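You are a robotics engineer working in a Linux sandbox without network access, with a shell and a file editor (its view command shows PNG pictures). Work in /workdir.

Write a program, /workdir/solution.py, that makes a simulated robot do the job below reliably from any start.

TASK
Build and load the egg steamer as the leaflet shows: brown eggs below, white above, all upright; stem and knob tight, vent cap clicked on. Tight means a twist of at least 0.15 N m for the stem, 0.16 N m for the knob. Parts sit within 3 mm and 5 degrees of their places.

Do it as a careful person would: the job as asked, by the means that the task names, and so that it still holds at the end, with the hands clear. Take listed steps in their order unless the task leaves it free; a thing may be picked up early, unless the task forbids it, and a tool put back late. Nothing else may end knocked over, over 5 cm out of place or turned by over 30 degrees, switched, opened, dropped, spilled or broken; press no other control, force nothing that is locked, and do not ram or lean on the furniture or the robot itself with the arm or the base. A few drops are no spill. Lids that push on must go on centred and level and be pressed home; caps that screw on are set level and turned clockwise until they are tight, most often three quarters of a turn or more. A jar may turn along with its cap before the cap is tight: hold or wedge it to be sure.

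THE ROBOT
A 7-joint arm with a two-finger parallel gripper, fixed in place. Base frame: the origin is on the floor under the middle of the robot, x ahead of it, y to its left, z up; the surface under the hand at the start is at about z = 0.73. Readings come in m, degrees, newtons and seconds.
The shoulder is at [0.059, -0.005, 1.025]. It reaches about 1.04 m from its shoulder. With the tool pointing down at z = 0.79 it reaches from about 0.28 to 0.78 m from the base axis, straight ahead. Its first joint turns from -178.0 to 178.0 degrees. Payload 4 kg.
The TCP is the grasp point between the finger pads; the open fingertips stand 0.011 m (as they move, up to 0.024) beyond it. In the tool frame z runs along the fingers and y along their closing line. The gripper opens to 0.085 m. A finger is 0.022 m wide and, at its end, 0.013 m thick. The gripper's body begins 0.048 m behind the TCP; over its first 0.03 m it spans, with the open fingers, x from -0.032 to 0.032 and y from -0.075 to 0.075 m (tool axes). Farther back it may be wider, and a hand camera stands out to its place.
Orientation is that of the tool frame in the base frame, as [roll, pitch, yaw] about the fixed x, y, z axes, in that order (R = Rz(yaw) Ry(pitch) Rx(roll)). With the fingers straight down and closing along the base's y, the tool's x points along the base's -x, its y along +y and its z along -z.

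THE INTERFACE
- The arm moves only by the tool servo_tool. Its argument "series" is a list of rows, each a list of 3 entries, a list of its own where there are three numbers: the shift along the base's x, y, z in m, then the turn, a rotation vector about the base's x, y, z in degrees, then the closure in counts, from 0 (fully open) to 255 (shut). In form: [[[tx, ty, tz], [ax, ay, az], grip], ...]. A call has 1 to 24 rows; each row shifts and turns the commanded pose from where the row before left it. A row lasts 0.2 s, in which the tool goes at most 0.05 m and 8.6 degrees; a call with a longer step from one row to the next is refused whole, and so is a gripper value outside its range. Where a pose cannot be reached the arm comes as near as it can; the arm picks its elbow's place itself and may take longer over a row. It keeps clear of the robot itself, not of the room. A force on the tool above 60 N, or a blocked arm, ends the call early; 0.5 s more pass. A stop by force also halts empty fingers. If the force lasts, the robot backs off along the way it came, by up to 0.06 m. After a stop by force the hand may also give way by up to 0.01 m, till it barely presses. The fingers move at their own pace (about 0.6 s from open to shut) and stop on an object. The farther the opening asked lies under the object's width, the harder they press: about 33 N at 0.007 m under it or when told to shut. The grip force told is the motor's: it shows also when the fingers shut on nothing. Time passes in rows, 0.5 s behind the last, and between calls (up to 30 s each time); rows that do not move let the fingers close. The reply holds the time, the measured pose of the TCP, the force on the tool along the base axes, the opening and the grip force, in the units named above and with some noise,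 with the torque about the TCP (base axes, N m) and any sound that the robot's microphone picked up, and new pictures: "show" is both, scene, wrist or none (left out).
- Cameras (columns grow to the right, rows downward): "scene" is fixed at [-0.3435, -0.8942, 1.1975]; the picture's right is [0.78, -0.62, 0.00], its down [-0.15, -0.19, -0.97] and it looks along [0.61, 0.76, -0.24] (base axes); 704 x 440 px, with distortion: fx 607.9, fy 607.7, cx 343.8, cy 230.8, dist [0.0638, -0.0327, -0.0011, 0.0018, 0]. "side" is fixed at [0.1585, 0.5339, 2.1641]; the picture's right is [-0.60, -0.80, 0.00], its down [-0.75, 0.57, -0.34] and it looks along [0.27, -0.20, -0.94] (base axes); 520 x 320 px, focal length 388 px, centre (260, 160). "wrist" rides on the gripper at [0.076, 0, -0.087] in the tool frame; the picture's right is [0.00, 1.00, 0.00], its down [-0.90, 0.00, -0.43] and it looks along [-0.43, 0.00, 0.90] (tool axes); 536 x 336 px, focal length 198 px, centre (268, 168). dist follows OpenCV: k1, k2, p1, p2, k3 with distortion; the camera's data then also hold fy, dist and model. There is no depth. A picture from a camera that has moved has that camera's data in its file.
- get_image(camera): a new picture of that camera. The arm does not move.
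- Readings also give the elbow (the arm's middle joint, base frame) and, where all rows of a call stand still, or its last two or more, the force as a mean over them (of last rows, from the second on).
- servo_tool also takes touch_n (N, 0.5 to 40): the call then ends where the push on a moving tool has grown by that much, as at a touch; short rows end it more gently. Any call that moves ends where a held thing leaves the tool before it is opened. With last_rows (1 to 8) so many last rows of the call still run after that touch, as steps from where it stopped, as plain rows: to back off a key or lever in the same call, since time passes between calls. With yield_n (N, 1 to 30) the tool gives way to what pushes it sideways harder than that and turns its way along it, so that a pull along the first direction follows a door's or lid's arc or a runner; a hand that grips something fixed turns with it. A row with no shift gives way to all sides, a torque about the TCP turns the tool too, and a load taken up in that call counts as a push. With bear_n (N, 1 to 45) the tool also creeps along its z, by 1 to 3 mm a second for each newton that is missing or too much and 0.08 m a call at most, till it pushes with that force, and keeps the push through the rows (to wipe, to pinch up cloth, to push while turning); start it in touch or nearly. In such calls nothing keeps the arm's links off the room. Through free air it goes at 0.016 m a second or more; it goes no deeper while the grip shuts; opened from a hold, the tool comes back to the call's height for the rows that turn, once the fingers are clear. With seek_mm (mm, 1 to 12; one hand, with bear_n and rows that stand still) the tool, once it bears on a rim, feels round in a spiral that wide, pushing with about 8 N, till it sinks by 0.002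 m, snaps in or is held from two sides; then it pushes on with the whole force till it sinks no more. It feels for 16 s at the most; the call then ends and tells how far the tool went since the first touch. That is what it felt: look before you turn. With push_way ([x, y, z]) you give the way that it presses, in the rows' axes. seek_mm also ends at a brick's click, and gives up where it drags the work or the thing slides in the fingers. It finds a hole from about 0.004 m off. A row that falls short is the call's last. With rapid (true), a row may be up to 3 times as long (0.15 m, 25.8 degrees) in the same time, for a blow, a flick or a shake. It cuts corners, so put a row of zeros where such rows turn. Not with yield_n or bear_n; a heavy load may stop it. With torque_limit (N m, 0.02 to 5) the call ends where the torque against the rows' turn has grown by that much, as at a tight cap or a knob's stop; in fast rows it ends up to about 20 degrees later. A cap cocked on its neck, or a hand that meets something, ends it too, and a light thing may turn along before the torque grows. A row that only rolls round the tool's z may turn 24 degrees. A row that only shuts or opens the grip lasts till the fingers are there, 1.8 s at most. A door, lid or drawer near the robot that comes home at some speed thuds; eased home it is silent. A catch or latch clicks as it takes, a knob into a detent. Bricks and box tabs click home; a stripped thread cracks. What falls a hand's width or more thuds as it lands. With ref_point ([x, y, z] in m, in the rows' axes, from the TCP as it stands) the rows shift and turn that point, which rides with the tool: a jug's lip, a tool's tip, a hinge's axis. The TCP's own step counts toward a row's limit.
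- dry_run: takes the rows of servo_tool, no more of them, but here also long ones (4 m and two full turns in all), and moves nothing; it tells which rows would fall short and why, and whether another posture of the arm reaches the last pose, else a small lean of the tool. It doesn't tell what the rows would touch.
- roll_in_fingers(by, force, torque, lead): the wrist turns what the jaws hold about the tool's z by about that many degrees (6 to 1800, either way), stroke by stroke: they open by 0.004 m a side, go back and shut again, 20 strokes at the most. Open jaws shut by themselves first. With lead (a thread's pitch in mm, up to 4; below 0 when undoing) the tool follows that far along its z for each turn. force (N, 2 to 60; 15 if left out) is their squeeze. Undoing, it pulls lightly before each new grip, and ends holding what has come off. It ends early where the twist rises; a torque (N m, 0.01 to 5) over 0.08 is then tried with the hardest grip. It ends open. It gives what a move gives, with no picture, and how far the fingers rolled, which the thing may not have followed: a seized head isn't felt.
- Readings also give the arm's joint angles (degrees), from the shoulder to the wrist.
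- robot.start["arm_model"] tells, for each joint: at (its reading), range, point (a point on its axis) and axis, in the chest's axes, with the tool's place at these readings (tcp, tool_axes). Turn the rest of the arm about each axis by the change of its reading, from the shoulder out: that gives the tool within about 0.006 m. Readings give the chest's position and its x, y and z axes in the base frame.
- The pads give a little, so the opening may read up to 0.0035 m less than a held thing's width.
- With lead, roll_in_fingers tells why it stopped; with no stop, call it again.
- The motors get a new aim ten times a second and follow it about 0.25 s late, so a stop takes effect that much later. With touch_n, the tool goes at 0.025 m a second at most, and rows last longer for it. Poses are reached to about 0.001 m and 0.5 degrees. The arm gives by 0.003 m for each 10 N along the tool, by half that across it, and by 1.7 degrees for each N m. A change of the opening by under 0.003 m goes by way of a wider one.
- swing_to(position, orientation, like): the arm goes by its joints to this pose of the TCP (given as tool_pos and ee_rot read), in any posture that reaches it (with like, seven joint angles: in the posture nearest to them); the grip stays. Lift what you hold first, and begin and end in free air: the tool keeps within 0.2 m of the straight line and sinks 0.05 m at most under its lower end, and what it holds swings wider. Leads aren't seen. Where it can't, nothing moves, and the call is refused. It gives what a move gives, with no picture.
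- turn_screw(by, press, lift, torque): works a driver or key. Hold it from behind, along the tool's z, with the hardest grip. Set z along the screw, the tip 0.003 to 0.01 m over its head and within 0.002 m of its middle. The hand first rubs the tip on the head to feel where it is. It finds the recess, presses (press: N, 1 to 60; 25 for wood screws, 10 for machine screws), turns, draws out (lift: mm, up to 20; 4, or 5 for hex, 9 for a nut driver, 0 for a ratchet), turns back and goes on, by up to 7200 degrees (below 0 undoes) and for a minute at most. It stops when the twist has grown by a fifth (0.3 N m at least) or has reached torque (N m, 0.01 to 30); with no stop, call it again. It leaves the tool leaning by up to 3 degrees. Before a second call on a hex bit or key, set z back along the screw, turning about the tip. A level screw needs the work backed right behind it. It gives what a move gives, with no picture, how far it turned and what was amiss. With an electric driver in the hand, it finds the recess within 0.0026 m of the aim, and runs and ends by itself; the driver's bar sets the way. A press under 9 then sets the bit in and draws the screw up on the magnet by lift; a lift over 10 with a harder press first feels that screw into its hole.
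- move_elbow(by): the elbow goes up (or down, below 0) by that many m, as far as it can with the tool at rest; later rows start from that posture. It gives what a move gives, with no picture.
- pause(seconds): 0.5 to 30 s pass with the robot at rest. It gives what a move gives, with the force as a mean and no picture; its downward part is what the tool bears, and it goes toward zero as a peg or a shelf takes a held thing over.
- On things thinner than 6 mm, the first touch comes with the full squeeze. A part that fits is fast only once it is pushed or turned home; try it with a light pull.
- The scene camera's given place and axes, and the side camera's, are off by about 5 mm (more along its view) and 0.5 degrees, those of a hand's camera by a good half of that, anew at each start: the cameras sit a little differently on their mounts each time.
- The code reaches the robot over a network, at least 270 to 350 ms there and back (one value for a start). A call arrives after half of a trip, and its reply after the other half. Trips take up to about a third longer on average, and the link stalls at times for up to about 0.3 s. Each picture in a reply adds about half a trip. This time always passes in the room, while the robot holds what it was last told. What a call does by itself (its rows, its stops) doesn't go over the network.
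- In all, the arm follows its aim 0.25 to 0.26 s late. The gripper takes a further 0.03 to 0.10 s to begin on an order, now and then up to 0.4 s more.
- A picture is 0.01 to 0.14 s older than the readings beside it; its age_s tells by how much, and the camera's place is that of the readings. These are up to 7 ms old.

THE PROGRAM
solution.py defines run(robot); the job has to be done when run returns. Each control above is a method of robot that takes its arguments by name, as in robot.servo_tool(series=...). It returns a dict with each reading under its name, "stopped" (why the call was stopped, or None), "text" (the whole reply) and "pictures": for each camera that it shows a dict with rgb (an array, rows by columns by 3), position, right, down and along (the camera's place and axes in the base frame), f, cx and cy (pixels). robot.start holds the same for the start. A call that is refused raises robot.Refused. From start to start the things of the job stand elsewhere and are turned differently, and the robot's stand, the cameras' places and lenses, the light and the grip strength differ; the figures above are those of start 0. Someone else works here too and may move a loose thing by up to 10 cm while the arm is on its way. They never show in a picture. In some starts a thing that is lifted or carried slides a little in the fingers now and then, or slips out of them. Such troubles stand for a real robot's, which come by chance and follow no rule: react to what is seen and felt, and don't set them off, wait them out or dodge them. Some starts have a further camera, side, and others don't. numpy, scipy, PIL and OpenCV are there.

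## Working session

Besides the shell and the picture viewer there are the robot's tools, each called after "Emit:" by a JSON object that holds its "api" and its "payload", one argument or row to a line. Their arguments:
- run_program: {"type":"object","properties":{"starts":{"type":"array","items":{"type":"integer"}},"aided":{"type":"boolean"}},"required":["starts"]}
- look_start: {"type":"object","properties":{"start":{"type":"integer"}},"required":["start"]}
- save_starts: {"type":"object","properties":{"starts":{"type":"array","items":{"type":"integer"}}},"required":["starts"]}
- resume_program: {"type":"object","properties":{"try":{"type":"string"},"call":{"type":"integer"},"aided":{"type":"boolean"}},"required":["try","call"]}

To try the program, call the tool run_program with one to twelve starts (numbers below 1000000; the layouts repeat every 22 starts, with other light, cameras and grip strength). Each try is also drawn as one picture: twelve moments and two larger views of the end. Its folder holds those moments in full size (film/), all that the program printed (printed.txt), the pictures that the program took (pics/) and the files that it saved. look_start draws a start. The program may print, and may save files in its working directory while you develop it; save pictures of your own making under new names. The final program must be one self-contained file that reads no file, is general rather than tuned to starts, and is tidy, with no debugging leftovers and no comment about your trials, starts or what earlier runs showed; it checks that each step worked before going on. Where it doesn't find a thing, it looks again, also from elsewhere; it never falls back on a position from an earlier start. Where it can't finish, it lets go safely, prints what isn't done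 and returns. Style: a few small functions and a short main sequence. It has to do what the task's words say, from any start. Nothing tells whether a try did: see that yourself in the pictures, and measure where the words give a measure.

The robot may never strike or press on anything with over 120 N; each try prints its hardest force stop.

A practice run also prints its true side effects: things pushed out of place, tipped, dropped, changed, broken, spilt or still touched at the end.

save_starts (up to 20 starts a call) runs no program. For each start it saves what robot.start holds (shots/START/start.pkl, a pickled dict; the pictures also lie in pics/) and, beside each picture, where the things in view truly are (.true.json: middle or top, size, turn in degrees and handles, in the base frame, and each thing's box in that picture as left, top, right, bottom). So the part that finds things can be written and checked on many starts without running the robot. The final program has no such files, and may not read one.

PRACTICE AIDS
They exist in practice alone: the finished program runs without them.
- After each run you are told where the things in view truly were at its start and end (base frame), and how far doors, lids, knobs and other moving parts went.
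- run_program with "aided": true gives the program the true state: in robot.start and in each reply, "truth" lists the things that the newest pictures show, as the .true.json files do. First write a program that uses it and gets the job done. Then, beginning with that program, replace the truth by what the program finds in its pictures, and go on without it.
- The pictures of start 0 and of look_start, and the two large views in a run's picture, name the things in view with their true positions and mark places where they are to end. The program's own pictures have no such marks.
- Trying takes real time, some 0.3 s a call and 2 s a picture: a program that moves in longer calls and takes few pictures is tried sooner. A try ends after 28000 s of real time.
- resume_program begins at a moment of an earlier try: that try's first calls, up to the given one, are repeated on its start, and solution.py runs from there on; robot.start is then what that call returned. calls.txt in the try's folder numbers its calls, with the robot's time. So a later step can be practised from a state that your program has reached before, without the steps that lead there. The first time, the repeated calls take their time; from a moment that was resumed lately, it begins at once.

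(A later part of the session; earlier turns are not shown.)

View /workdir/v/w0.png

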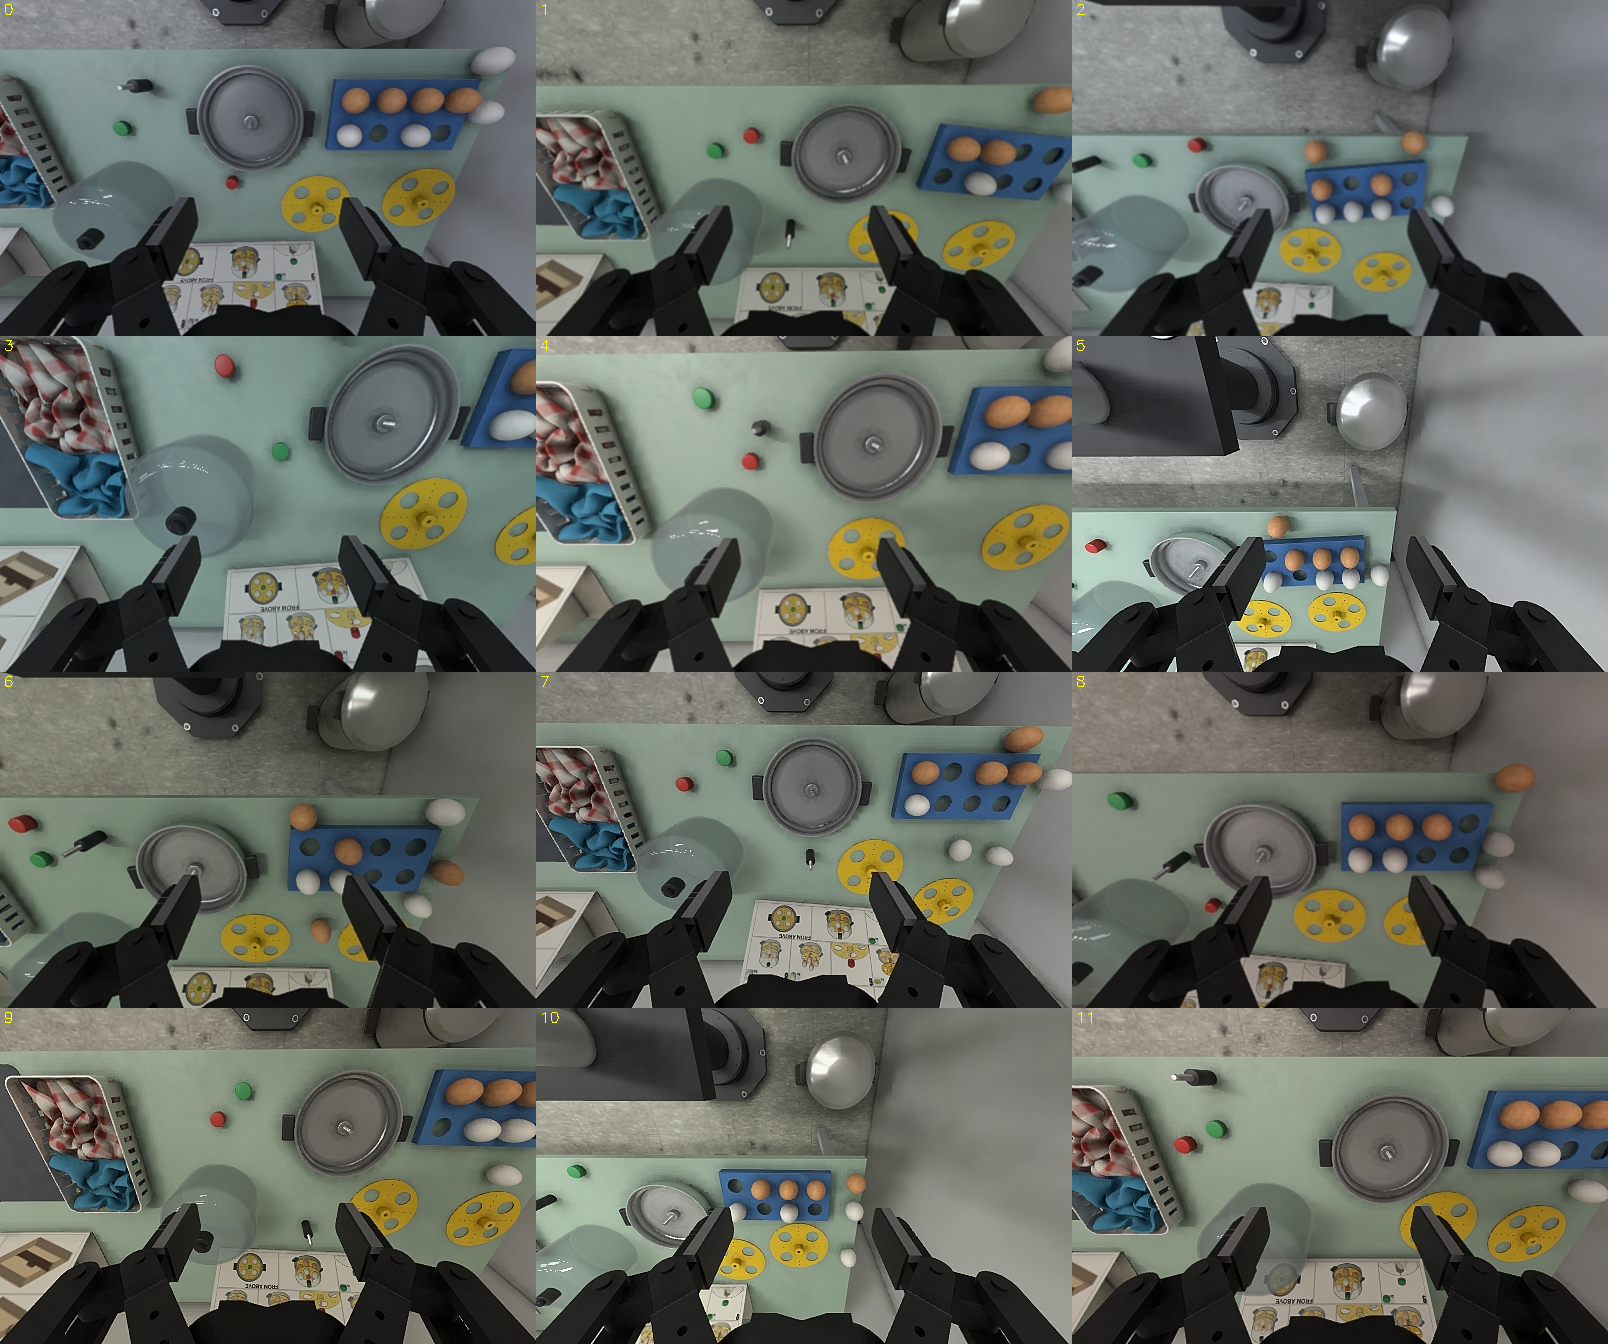

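View /workdir/v/w1.png

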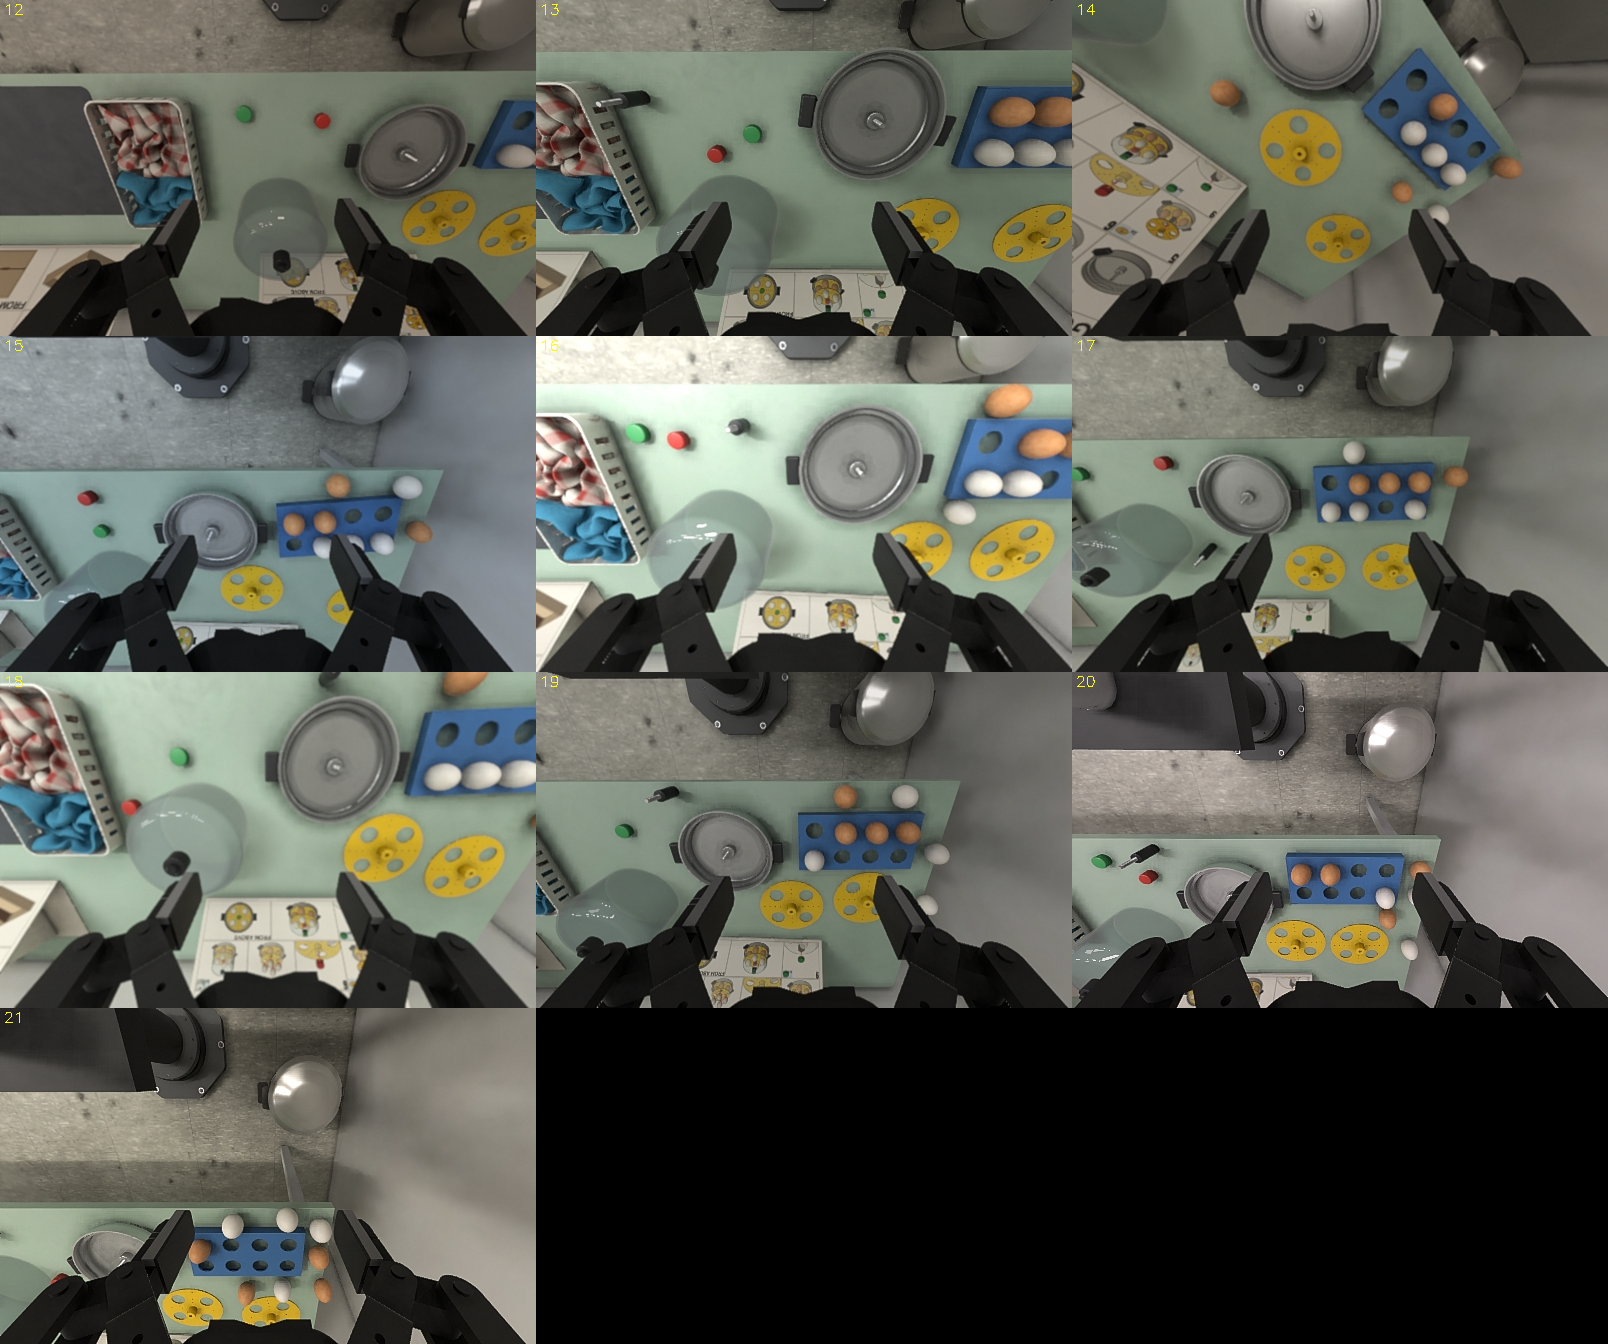

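View /workdir/v/s0.png

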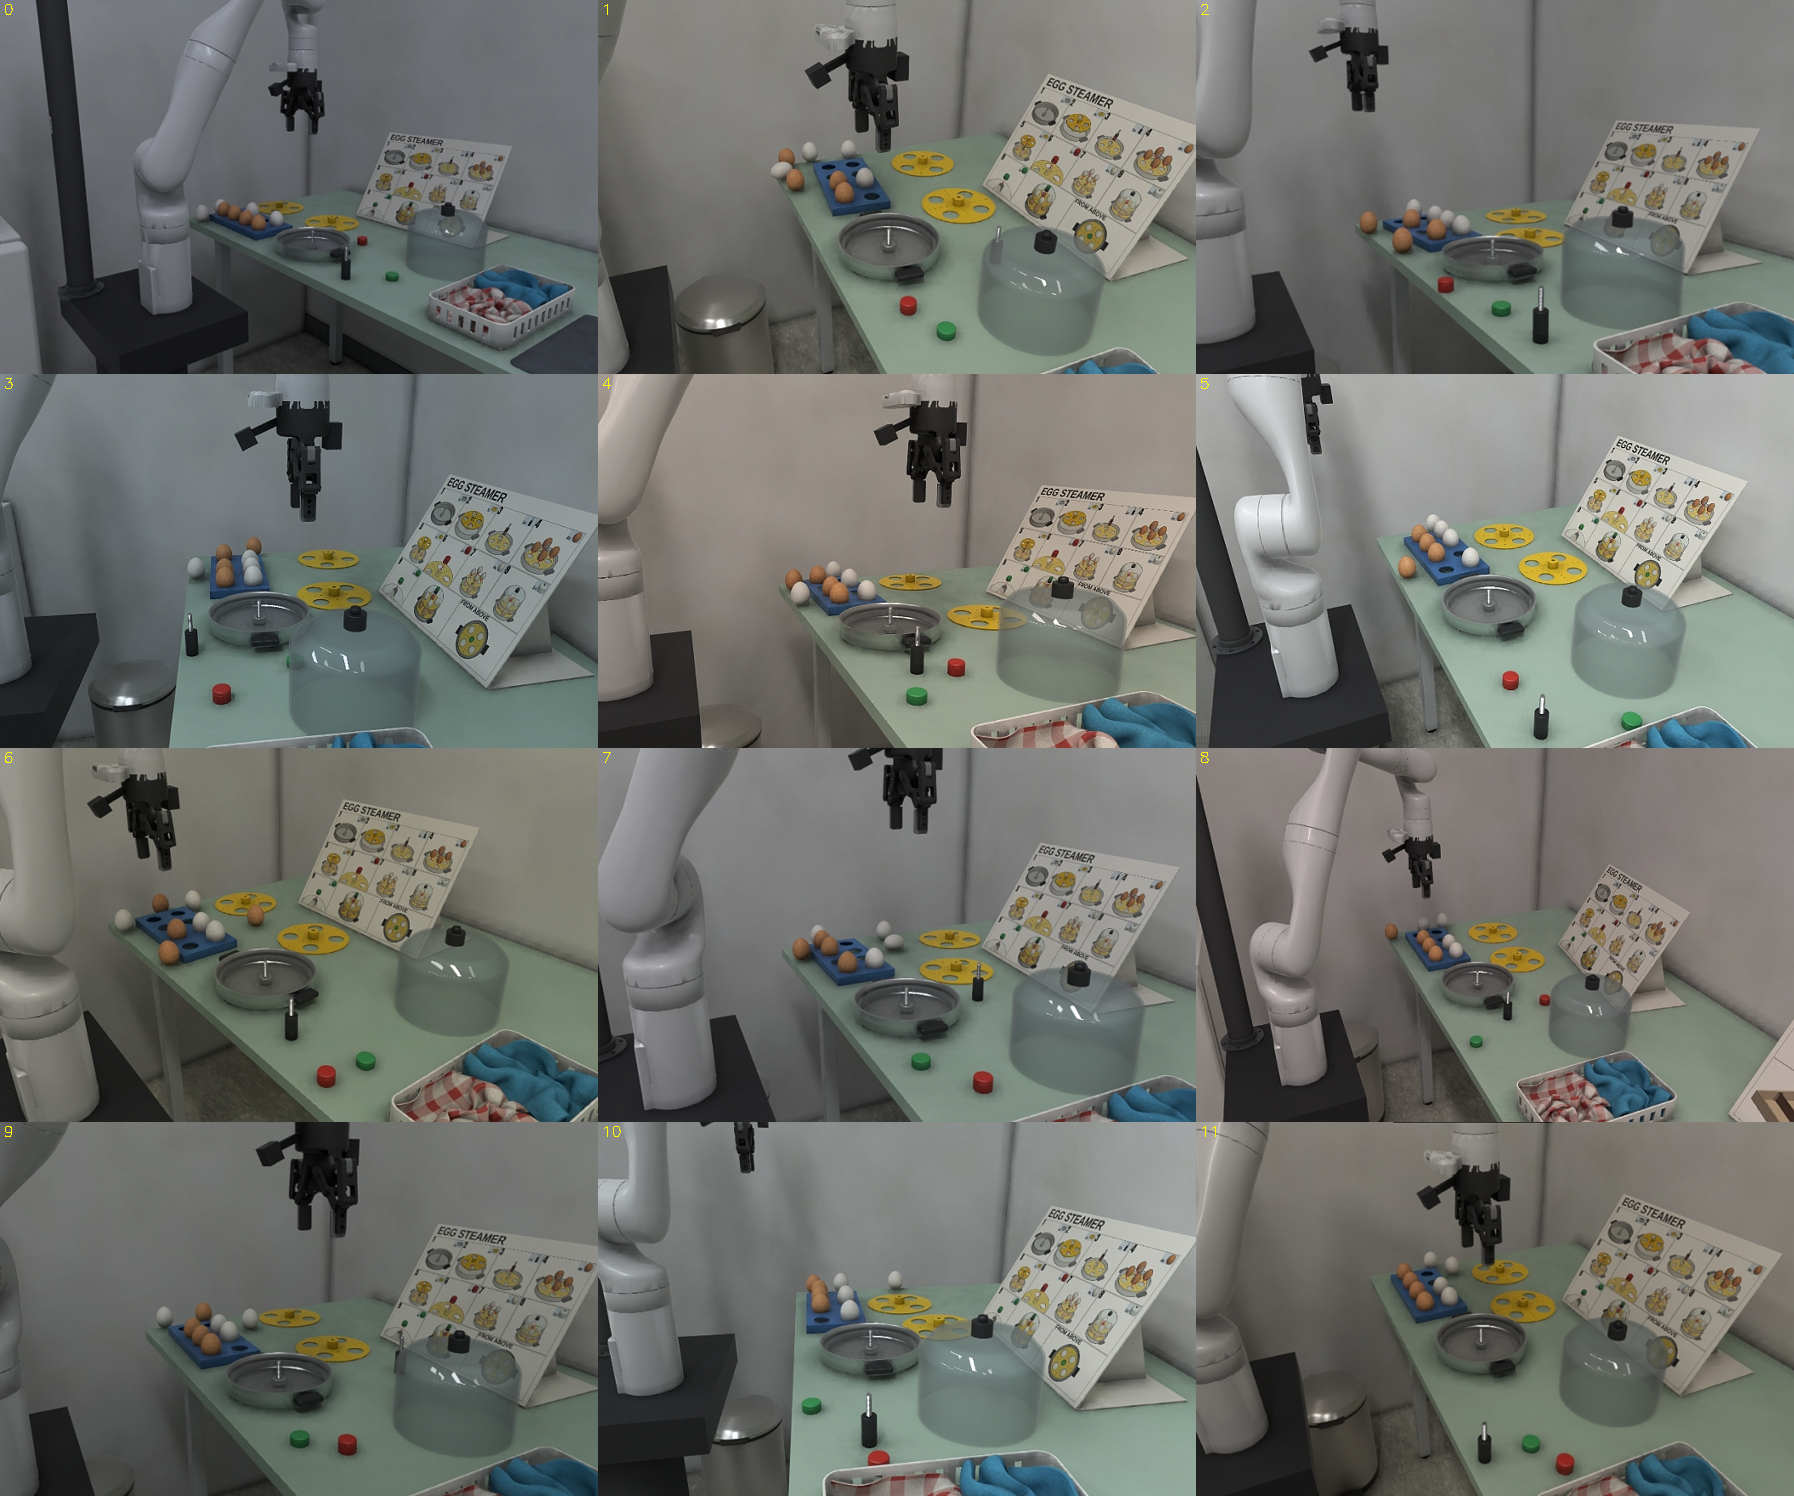

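View /workdir/v/s1.png

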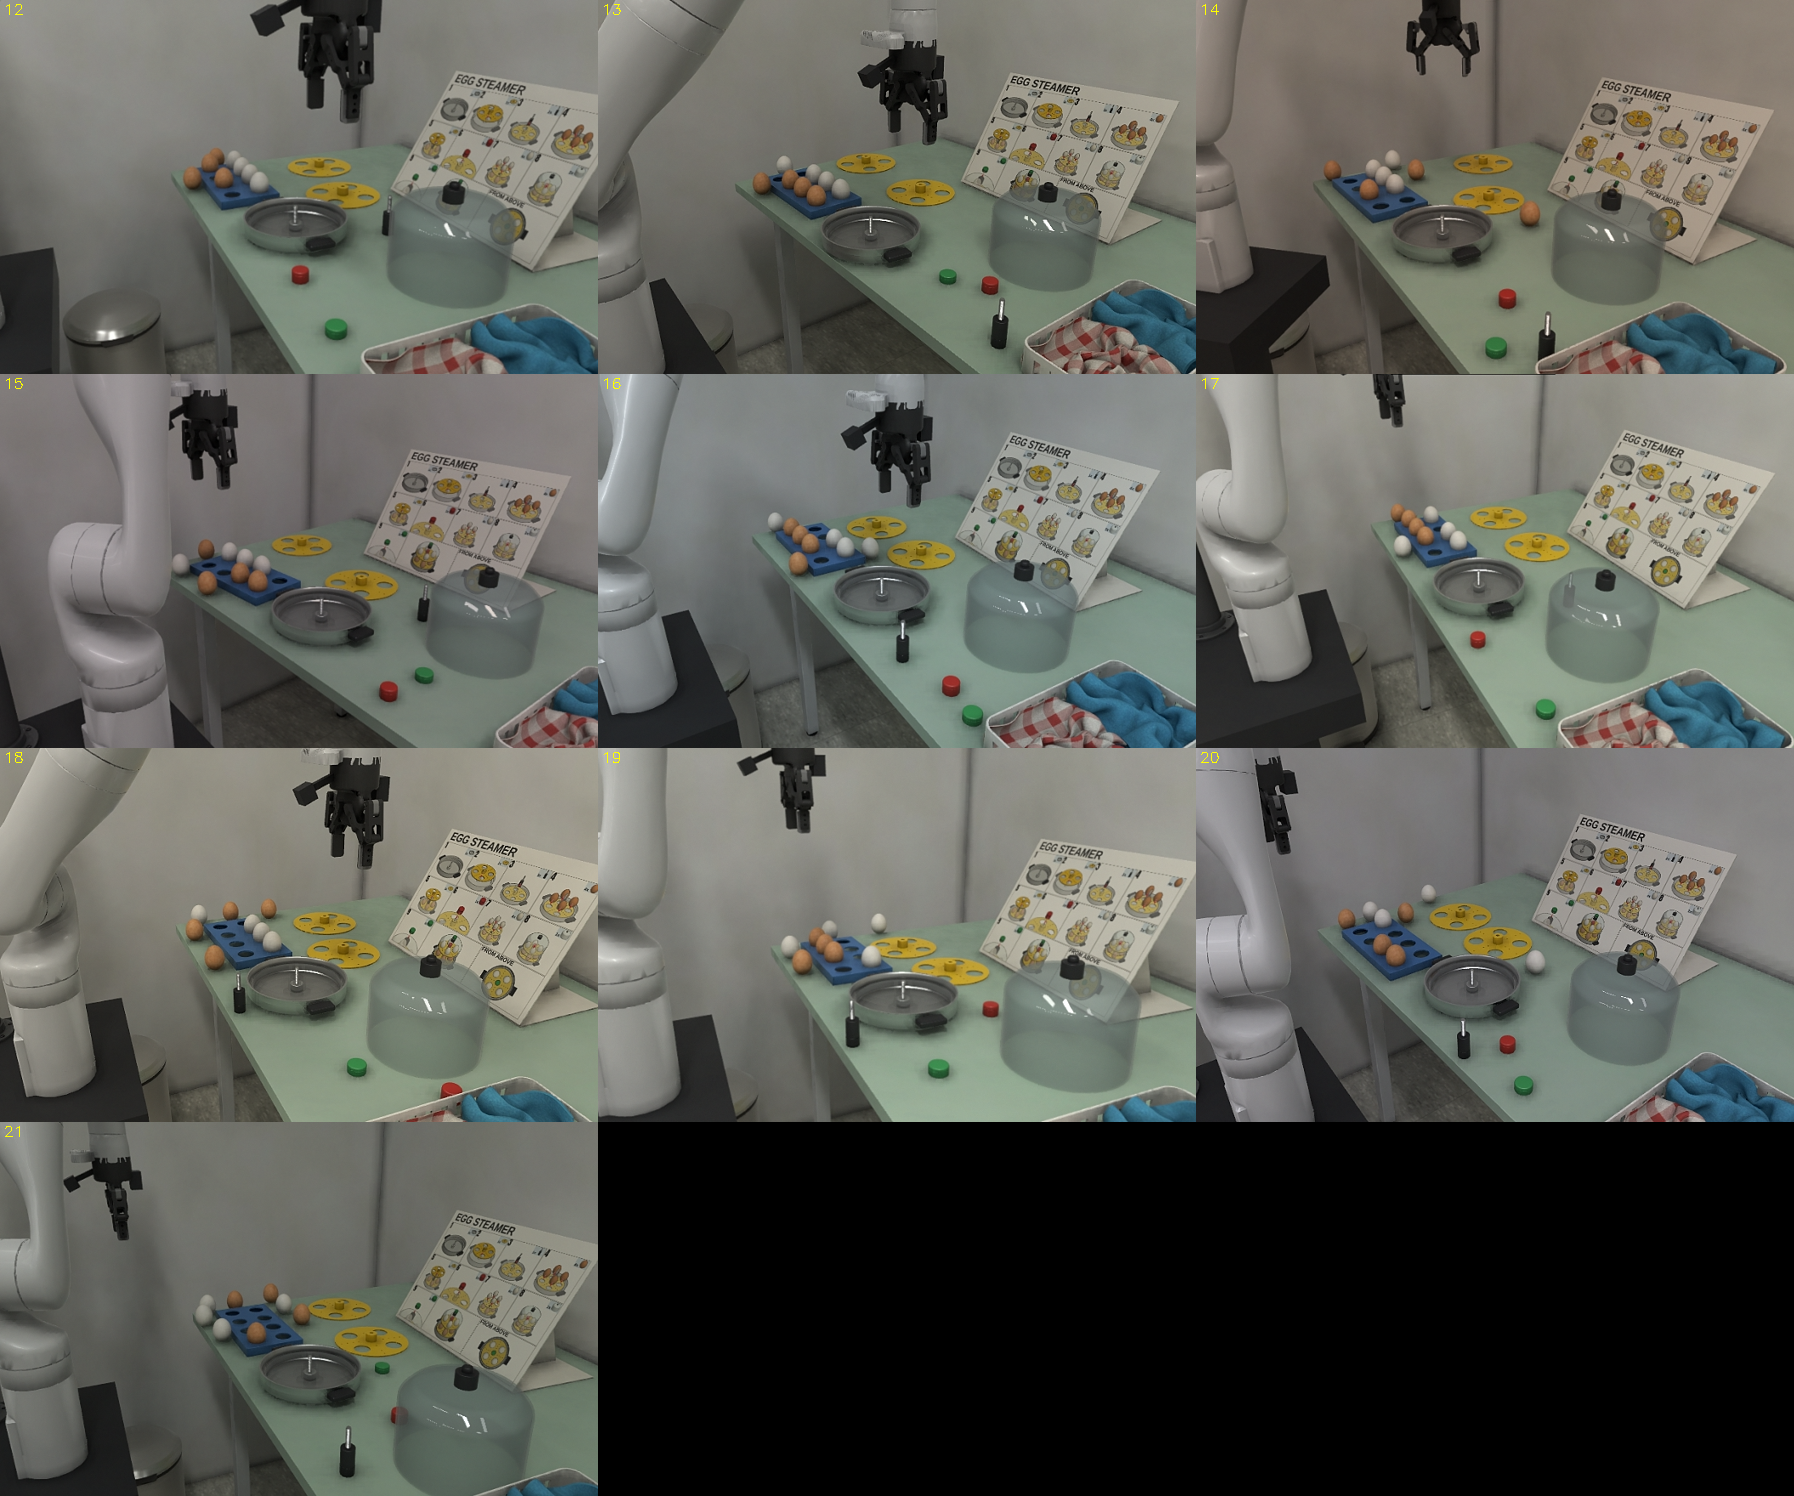

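```bash
cd /workdir; cat > kin.py <<'E'
import numpy as np
from scipy.spatial.transform import Rotation as Rot
from scipy.optimize import least_squares
def fk(m,q,chest=(0,0,1.025),pts=False):
    R=np.eye(3);t=np.zeros(3);P=[]
    for a,p,ax,qq in zip(m['at'],m['point'],m['axis'],q):
        p=np.array(p);ax=np.array(ax)/np.linalg.norm(ax)
        P.append(R@p+t+chest)
        Rj=Rot.from_rotvec(ax*np.radians(qq-a)).as_matrix()
        t=t+R@(p-Rj@p);R=R@Rj
    out=R@np.array(m['tcp'])+t+chest,R@np.array(m['tool_axes']).T
    return out+(np.array(P),) if pts else out
E
python3 - <<'E'
import pickle,numpy as np
from kin import *
np.set_printoptions(precision=3,suppress=True)
for s in (0,14,5):
    d=pickle.load(open(f'/workdir/shots/{s}/start.pkl','rb'));m=d['arm_model']
    print(s,d['joint angles'])
    for q in ([0,0,0,0,0,0,0],[0,45,0,70,0,65,90],[0,45,0,70,0,65,-90],[30,45,0,70,0,65,0]):
        p,R,P=fk(m,q,pts=True);print(q,p,R[:,0],R[:,2])
        if q[1]==0:print(P)
for s in range(22):
    d=pickle.load(open(f'/workdir/shots/{s}/start.pkl','rb'));w=d['pictures']['wrist']
    R=Rot.from_euler('xyz',d['ee_rot'],degrees=True).as_matrix()
    print(s,d['joint angles'],R.T@(w['position']-d['tool_pos']),R.T@w['along'],R.T@w['right'],w.get('dist'))
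E
```

```text
0 [-14.0, 26.8, -46.7, 79.3, 19.4, 81.9, 147.8]
[0, 0, 0, 0, 0, 0, 0] [0.06  0.001 2.07 ] [-1.  0. -0.] [-0.  0.  1.]
[[ 0.06   0.     0.897]
 [ 0.06  -0.005  1.025]
 [ 0.06  -0.012  1.235]
 [ 0.06  -0.005  1.446]
 [ 0.06   0.001  1.654]
 [ 0.06   0.001  1.76 ]
 [ 0.06   0.001  1.928]]
[0, 45, 0, 70, 0, 65, 90] [0.642 0.001 0.88 ] [-0.  1. -0.] [ 0. -0. -1.]
[0, 45, 0, 70, 0, 65, -90] [0.642 0.001 0.88 ] [ 0. -1.  0.] [ 0. -0. -1.]
[30, 45, 0, 70, 0, 65, 0] [0.564 0.292 0.88 ] [0.866 0.5   0.   ] [ 0. -0. -1.]
14 [-18.4, 24.0, 25.9, 79.0, -10.4, 79.3, -135.6]
[0, 0, 0, 0, 0, 0, 0] [0.06  0.001 2.07 ] [-1.  0. -0.] [-0.  0.  1.]
[[ 0.06   0.     0.897]
 [ 0.06  -0.005  1.025]
 [ 0.06  -0.012  1.235]
 [ 0.06  -0.005  1.446]
 [ 0.06   0.001  1.654]
 [ 0.06   0.001  1.76 ]
 [ 0.06   0.001  1.927]]
[0, 45, 0, 70, 0, 65, 90] [0.642 0.001 0.88 ] [-0.  1. -0.] [ 0. -0. -1.]
[0, 45, 0, 70, 0, 65, -90] [0.642 0.001 0.88 ] [ 0. -1.  0.] [ 0. -0. -1.]
[30, 45, 0, 70, 0, 65, 0] [0.564 0.292 0.88 ] [0.866 0.5   0.   ] [ 0. -0. -1.]
5 [75.8, 19.2, -1.6, 85.1, 0.6, 75.6, 102.6]
[0, 0, 0, 0, 0, 0, 0] [0.06  0.001 2.07 ] [-1. -0.  0.] [0. 0. 1.]
[[ 0.06   0.     0.897]
 [ 0.06  -0.005  1.025]
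 [ 0.06  -0.012  1.235]
 [ 0.06  -0.005  1.446]
 [ 0.06   0.001  1.654]
 [ 0.06   0.001  1.76 ]
 [ 0.06   0.001  1.928]]
[0, 45, 0, 70, 0, 65, 90] [0.642 0.001 0.88 ] [-0.  1.  0.] [-0.  0. -1.]
[0, 45, 0, 70, 0, 65, -90] [0.642 0.001 0.88 ] [ 0. -1. -0.] [-0.  0. -1.]
[30, 45, 0, 70, 0, 65, 0] [0.564 0.292 0.88 ] [ 0.866  0.5   -0.   ] [-0.  0. -1.]
0 [-14.0, 26.8, -46.7, 79.3, 19.4, 81.9, 147.8] [ 0.076 -0.    -0.087] [-0.43   0.     0.903] [-0.  1. -0.] None
1 [-30.1, 29.2, -54.9, 87.4, 24.3, 76.0, 152.7] [ 0.077  0.    -0.087] [-0.431 -0.001  0.902] [-0.001  1.     0.001] None
2 [42.3, 15.6, -3.3, 89.6, 0.9, 74.8, 134.2] [ 0.076  0.    -0.087] [-0.43   0.002  0.903] [-0.     1.    -0.002] None
3 [20.7, 29.5, 44.7, 81.8, -20.8, 77.0, -155.1] [ 0.076 -0.    -0.087] [-0.43  -0.001  0.903] [-0.     1.     0.001] None
4 [24.6, 29.5, 43.4, 82.7, -20.4, 75.8, -160.0] [ 0.077  0.    -0.087] [-0.43  -0.002  0.903] [-0.001  1.     0.002] None
5 [75.8, 19.2, -1.6, 85.1, 0.6, 75.6, 102.6] [ 0.076 -0.    -0.087] [-0.431 -0.001  0.902] [0.    1.    0.001] None
6 [35.3, 13.2, -9.2, 104.4, 2.4, 62.5, 134.7] [ 0.076 -0.    -0.087] [-0.431 -0.001  0.902] [0.    1.    0.001] None
7 [-33.5, 26.7, -72.3, 84.6, 25.4, 87.0, 141.8] [ 0.076 -0.    -0.087] [-0.43  -0.001  0.903] [-0.     1.     0.001] None
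8 [42.1, 28.2, -0.8, 79.8, 0.4, 72.0, 137.0] [ 0.077  0.    -0.087] [-0.43   0.001  0.903] [ 0.     1.    -0.001] None
9 [-39.8, 34.2, -66.9, 79.7, 31.2, 86.0, 154.7] [ 0.076 -0.    -0.087] [-0.43   0.001  0.903] [-0.     1.    -0.001] None
10 [70.4, 17.4, -0.8, 80.6, 0.2, 82.0, 108.8] [ 0.076  0.    -0.087] [-0.431  0.002  0.902] [ 0.001  1.    -0.002] None
11 [47.0, 38.7, 83.6, 92.6, -38.7, 83.9, -140.4] [ 0.076  0.    -0.087] [-0.43   0.     0.903] [-0.001  1.    -0.001] None
12 [8.2, 27.5, 42.3, 80.0, -18.4, 79.5, -145.8] [ 0.076  0.    -0.087] [-0.429 -0.001  0.903] [0.001 1.    0.001] None
13 [-31.1, 39.3, -60.3, 82.2, 34.2, 78.0, 149.5] [ 0.076  0.    -0.087] [-0.43  -0.     0.903] [0. 1. 0.] None
14 [-18.4, 24.0, 25.9, 79.0, -10.4, 79.3, -135.6] [ 0.077 -0.001 -0.087] [-0.431  0.001  0.902] [ 0.001  1.    -0.   ] None
15 [39.9, 17.4, -7.6, 89.8, 2.4, 72.9, 132.1] [ 0.076  0.    -0.087] [-0.431  0.001  0.902] [-0.     1.    -0.001] None
16 [44.0, 39.2, 82.1, 93.4, -39.2, 82.3, -137.9] [ 0.076 -0.    -0.087] [-0.431  0.001  0.903] [-0.     1.    -0.001] None
17 [39.2, 14.6, -5.7, 84.9, 1.4, 80.6, 135.0] [ 0.076 -0.    -0.087] [-0.43  -0.001  0.903] [-0.002  1.     0.001] None
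18 [-34.8, 38.7, -68.4, 79.2, 35.6, 85.4, 148.4] [ 0.077  0.    -0.087] [-0.431  0.001  0.903] [-0.001  1.    -0.001] None
19 [43.1, 15.2, -3.2, 87.8, 0.9, 77.0, 133.6] [ 0.077 -0.    -0.087] [-0.431  0.001  0.902] [ 0.001  1.    -0.   ] None
20 [66.1, 16.4, -0.3, 89.0, 0.1, 74.6, 113.6] [ 0.076 -0.    -0.087] [-0.43   0.     0.903] [ 0.  1. -0.] None
21 [68.6, 21.7, 0.2, 89.9, -0.1, 68.4, 111.7] [ 0.076 -0.    -0.087] [-0.429  0.     0.903] [ 0.001  1.    -0.   ] None
```

```bash
cd /workdir; cat > lib0.py <<'E'
import numpy as np, pickle, time
from scipy.spatial.transform import Rotation as Rot
np.set_printoptions(precision=4,suppress=True)
def RR(r): return Rot.from_euler('xyz',r['ee_rot'],degrees=True).as_matrix()
def ori(yaw,tilt=0,az=None):
    """tool x heading yaw; fingers lean out toward az by tilt"""
    az=yaw if az is None else az
    R=Rot.from_euler('xyz',[180,0,yaw],degrees=True)
    a=np.radians(az)
    return (Rot.from_rotvec(np.radians(tilt)*np.array([np.sin(a),-np.cos(a),0]))*R).as_matrix()
class A:
    def __init__(s,robot):
        s.rb=robot;s.r=robot.start;s.p=np.array(s.r['tool_pos']);s.R=RR(s.r);s.g=0;s.log=[]
    def sync(s):
        s.p=np.array(s.r['tool_pos']);s.R=RR(s.r)
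    def say(s,tag=''):
        r=s.r
        print(tag,'t',r['t'],'p',r['tool_pos'],'rot',r['ee_rot'],'F',r['contact_force'],'M',r['moment'],'w',r['width'],r['finger_force'],'q',r['joint angles'],r['stopped'] or '')
        ex=[l for l in r['text'].split('\n') if l.split(':')[0] not in('t','tool_pos','ee_rot','contact_force','moment','width','finger_force','joint angles','elbow','chest position','chest axes')]
        if ex: print('     ',ex)
    def go(s,p=None,R=None,g=None,step=0.04,dstep=8,still=0,**kw):
        p=s.p if p is None else np.array(p,float);R=s.R if R is None else R
        if g is not None:s.g=g
        s.sync()
        d=p-s.p;w=Rot.from_matrix(R@s.R.T).as_rotvec(degrees=True)
        n=max(1,int(np.ceil(max(np.linalg.norm(d)/step,np.linalg.norm(w)/dstep))))
        rows=[[(d/n).tolist(),(w/n).tolist(),s.g]]*n+[[[0,0,0],[0,0,0],s.g]]*still
        for i in range(0,len(rows),24):
            s.r=s.rb.servo_tool(series=rows[i:i+24],**kw)
            if s.r['stopped']:break
        s.p=p;s.R=R
        return s.r
    def swing(s,p,R,like=None):
        kw={} if like is None else dict(like=like)
        s.r=s.rb.swing_to(position=list(map(float,p)),orientation=Rot.from_matrix(R).as_euler('xyz',degrees=True).tolist(),**kw);s.sync()
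    def pic(s,tag,cam='wrist'):
        r=s.rb.get_image(camera=cam);s.log.append((tag,r));return r
    def save(s): pickle.dump(s.log,open('log.pkl','wb'))
E
cat lib0.py > solution.py; cat >> solution.py <<'E'
def look(a,tag,T,yaw,tilt,dist,az=None):
    R=ori(yaw,tilt,az);ax=R@np.array([-0.43,0,0.903]);cam=np.array(T)-ax*dist+R@np.array([0.9,0,0.43])*(-0.15*dist)
    p=cam-R@np.array([0.076,0,-0.087])
    a.go(p,R,still=2);a.say(tag+str(p));r=a.pic(tag)
    return r
def run(robot):
    a=A(robot)
    print(robot.start.keys())
    a.swing([0.5,0.07,1.05],ori(0),[8,30,0,80,0,70,8]);a.say('swing')
    r=a.pic('top');print(r.keys(),r['text'],r.get('truth'))
    a.go([0.55,0.07,1.02],ori(0,50))
    look(a,'leaf',[0.86,0.07,0.86],0,80,0.24)
    look(a,'leaf',[0.84,0.0,0.81],0,70,0.17)
    look(a,'leaf',[0.86,0.14,0.86],0,70,0.17)
    look(a,'leaf',[0.89,0.14,0.93],0,70,0.17)
    look(a,'leaf',[0.89,0.0,0.93],0,70,0.17)
    a.go([0.55,0.07,1.02],ori(0,30))
    look(a,'pan',[0.488,0.13,0.75],0,25,0.22)
    look(a,'pan',[0.488,0.13,0.75],0,0,0.2)
    look(a,'pan',[0.488,0.13,0.76],0,0,0.145)
    a.go(a.p+[0,0,0.1])
    look(a,'stem',[0.361,0.102,0.79],0,0,0.16)
    a.go(a.p+[0,0,0.1])
    look(a,'rack',[0.663,0.265,0.74],20,25,0.17)
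    look(a,'rack',[0.663,0.265,0.74],20,0,0.15)
    a.go(a.p+[0,0,0.1])
    look(a,'egg',[0.5,0.372,0.765],30,0,0.17)
    a.go(a.p+[0,0,0.2])
    a.go([0.5,-0.1,1.02],ori(0))
    look(a,'dome',[0.608,-0.118,0.88],0,0,0.15)
    a.go([0.5,-0.1,1.02],ori(0))
    a.save()
E
```

```text
(no output)
```

Emit:
{"api": "run_program", "payload": {
  "starts": [18],
  "aided": true
}}

```text
start 18: the program ran to its end; ended at 63 s after 36 calls; force stops 0; side effects: none; picture: runs/003_start18/film.png
truly, at the start (base frame, m): steamer pan middle [0.488, 0.13, 0.757], turned -90.0 degrees; egg rack middle [0.711, 0.463, 0.741], turned -90.0 degrees; egg rack middle [0.663, 0.265, 0.741], turned -90.0 degrees; large egg middle [0.586, 0.56, 0.758], turned -96.0 degrees; large egg middle [0.483, 0.577, 0.758], turned -20.0 degrees; large egg middle [0.362, 0.478, 0.758], turned -172.0 degrees; large egg middle [0.365, 0.296, 0.758], turned 15.0 degrees; large egg middle [0.398, 0.58, 0.758], turned 105.0 degrees; large egg middle [0.498, 0.435, 0.765], turned -88.0 degrees; large egg middle [0.5, 0.372, 0.765], turned -88.0 degrees; large egg middle [0.503, 0.309, 0.765], turned -88.0 degrees; steamer dome middle [0.608, -0.118, 0.81], turned -89.0 degrees; stem middle [0.361, 0.102, 0.769], turned 94.0 degrees; knob middle [0.562, -0.249, 0.74], turned -10.0 degrees; vent cap middle [0.472, -0.142, 0.737], turned -37.0 degrees; leaflet middle [0.891, 0.071, 0.863], turned -90.0 degrees
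truly, at the end (base frame, m): steamer pan middle [0.488, 0.13, 0.757], turned -90.0 degrees; egg rack middle [0.711, 0.463, 0.741], turned -90.0 degrees; egg rack middle [0.663, 0.265, 0.741], turned -90.0 degrees; large egg middle [0.586, 0.56, 0.758], turned -96.0 degrees; large egg middle [0.483, 0.577, 0.758], turned -20.0 degrees; large egg middle [0.362, 0.478, 0.758], turned -172.0 degrees; large egg middle [0.365, 0.296, 0.758], turned 15.0 degrees; large egg middle [0.398, 0.58, 0.758], turned 105.0 degrees; large egg middle [0.498, 0.435, 0.765], turned -88.0 degrees; large egg middle [0.5, 0.372, 0.765], turned -88.0 degrees; large egg middle [0.503, 0.309, 0.765], turned -88.0 degrees; steamer dome middle [0.61, -0.144, 0.81], turned -93.0 degrees; stem middle [0.361, 0.102, 0.769], turned 94.0 degrees; knob middle [0.562, -0.249, 0.74], turned -10.0 degrees; vent cap middle [0.472, -0.142, 0.737], turned -37.0 degrees; red checked towel middle [0.461, -0.374, 0.75]
0.01] w 0.0853 0.1 q [22.8, 50.9, 36.0, 105.6, 15.2, -44.1, -36.2] 
      ['mean force: [-0.1, -0.23, -0.14]', "joints allow a turn about the tool's z of: [330.0, -330.0]"]
pan[0.4248 0.13   0.8594] t 30.6 p [0.4247, 0.1302, 0.8559] rot [-179.9, -24.8, -0.3] F [0.5, 0.9, 0.3] M [0.0, 0.0, -0.04] w 0.0853 0.1 q [45.9, 19.5, 21.3, 136.8, 56.7, 4.9, -83.1] 
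      ['mean force: [-0.15, -0.09, -0.18]', "joints allow a turn about the tool's z of: [230.0, -280.0]"]
pan[0.471  0.13   0.8565] t 33.6 p [0.4709, 0.1304, 0.8579] rot [-179.8, -0.1, -0.1] F [-0.8, -0.1, -0.3] M [-0.02, 0.02, -0.05] w 0.0853 0.1 q [-3.6, 33.7, -30.7, 104.6, 22.4, 47.6, -38.3] 
      ['mean force: [-0.12, 0.04, 0.01]', "joints allow a turn about the tool's z of: [220.0, -250.0]"]
pan[0.4548 0.13   0.8133] t 35.7 p [0.4548, 0.1314, 0.8122] rot [179.9, 0.4, 0.3] F [-0.4, 0.4, 0.4] M [0.0, -0.01, -0.02] w 0.0853 0.1 q [-0.6, 37.0, -27.4, 109.5, 25.5, 39.9, -41.7] 
      ['mean force: [-0.17, 0.05, -0.46]', "joints allow a turn about the tool's z of: [220.0, -260.0]"]
stem[0.3322 0.102  0.8578] t 39.7 p [0.3305, 0.1016, 0.8579] rot [179.9, 0.0, -0.1] F [-1.0, 0.1, -0.1] M [0.01, 0.0, 0.02] w 0.0853 0.0 q [-6.4, 19.4, -33.2, 129.7, 18.4, 35.3, -40.5] 
      ['mean force: [-0.41, 0.16, -0.22]', "joints allow a turn about the tool's z of: [250.0, -290.0]"]
rack[0.6102 0.2458 0.7993] t 44.6 p [0.6104, 0.2447, 0.7985] rot [179.9, -24.7, 20.4] F [0.0, 0.0, -0.2] M [0.0, 0.03, -0.02] w 0.0853 0.1 q [14.4, 44.5, -16.3, 100.2, 49.3, 16.9, -48.5] 
      ['mean force: [0.74, 0.24, -0.12]', "joints allow a turn about the tool's z of: [230.0, -240.0]"]
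rack[0.6332 0.2541 0.7981] t 47.1 p [0.6352, 0.2546, 0.7979] rot [179.9, -0.1, 19.8] F [-0.5, 0.3, -0.3] M [0.01, 0.0, 0.0] w 0.0853 0.1 q [14.3, 58.9, -22.5, 61.0, 21.5, 63.7, -16.4] 
      ['mean force: [0.15, 0.09, 0.1]', "joints allow a turn about the tool's z of: [190.0, -210.0]"]
egg[0.4776 0.3591 0.8425] t 51.3 p [0.4762, 0.3606, 0.8409] rot [-179.8, 0.3, 30.4] F [-1.2, 0.1, 0.0] M [-0.04, 0.0, 0.01] w 0.0853 0.0 q [27.4, 46.8, -24.4, 79.5, 20.4, 58.3, -25.3] 
      ['mean force: [-0.74, 0.27, -0.22]', "joints allow a turn about the tool's z of: [200.0, -230.0]"]
dome[ 0.5763 -0.118   0.9381] t 60.4 p [0.5735, -0.1162, 0.9374] rot [-179.8, -0.2, -0.3] F [0.0, 0.0, 0.1] M [0.0, -0.03, 0.01] w 0.0853 0.1 q [-21.9, 35.5, -15.4, 78.8, 9.4, 66.8, 5.3] 
      ['mean force: [0.32, 0.11, -0.48]', "joints allow a turn about the tool's z of: [230.0, -200.0]"]
```

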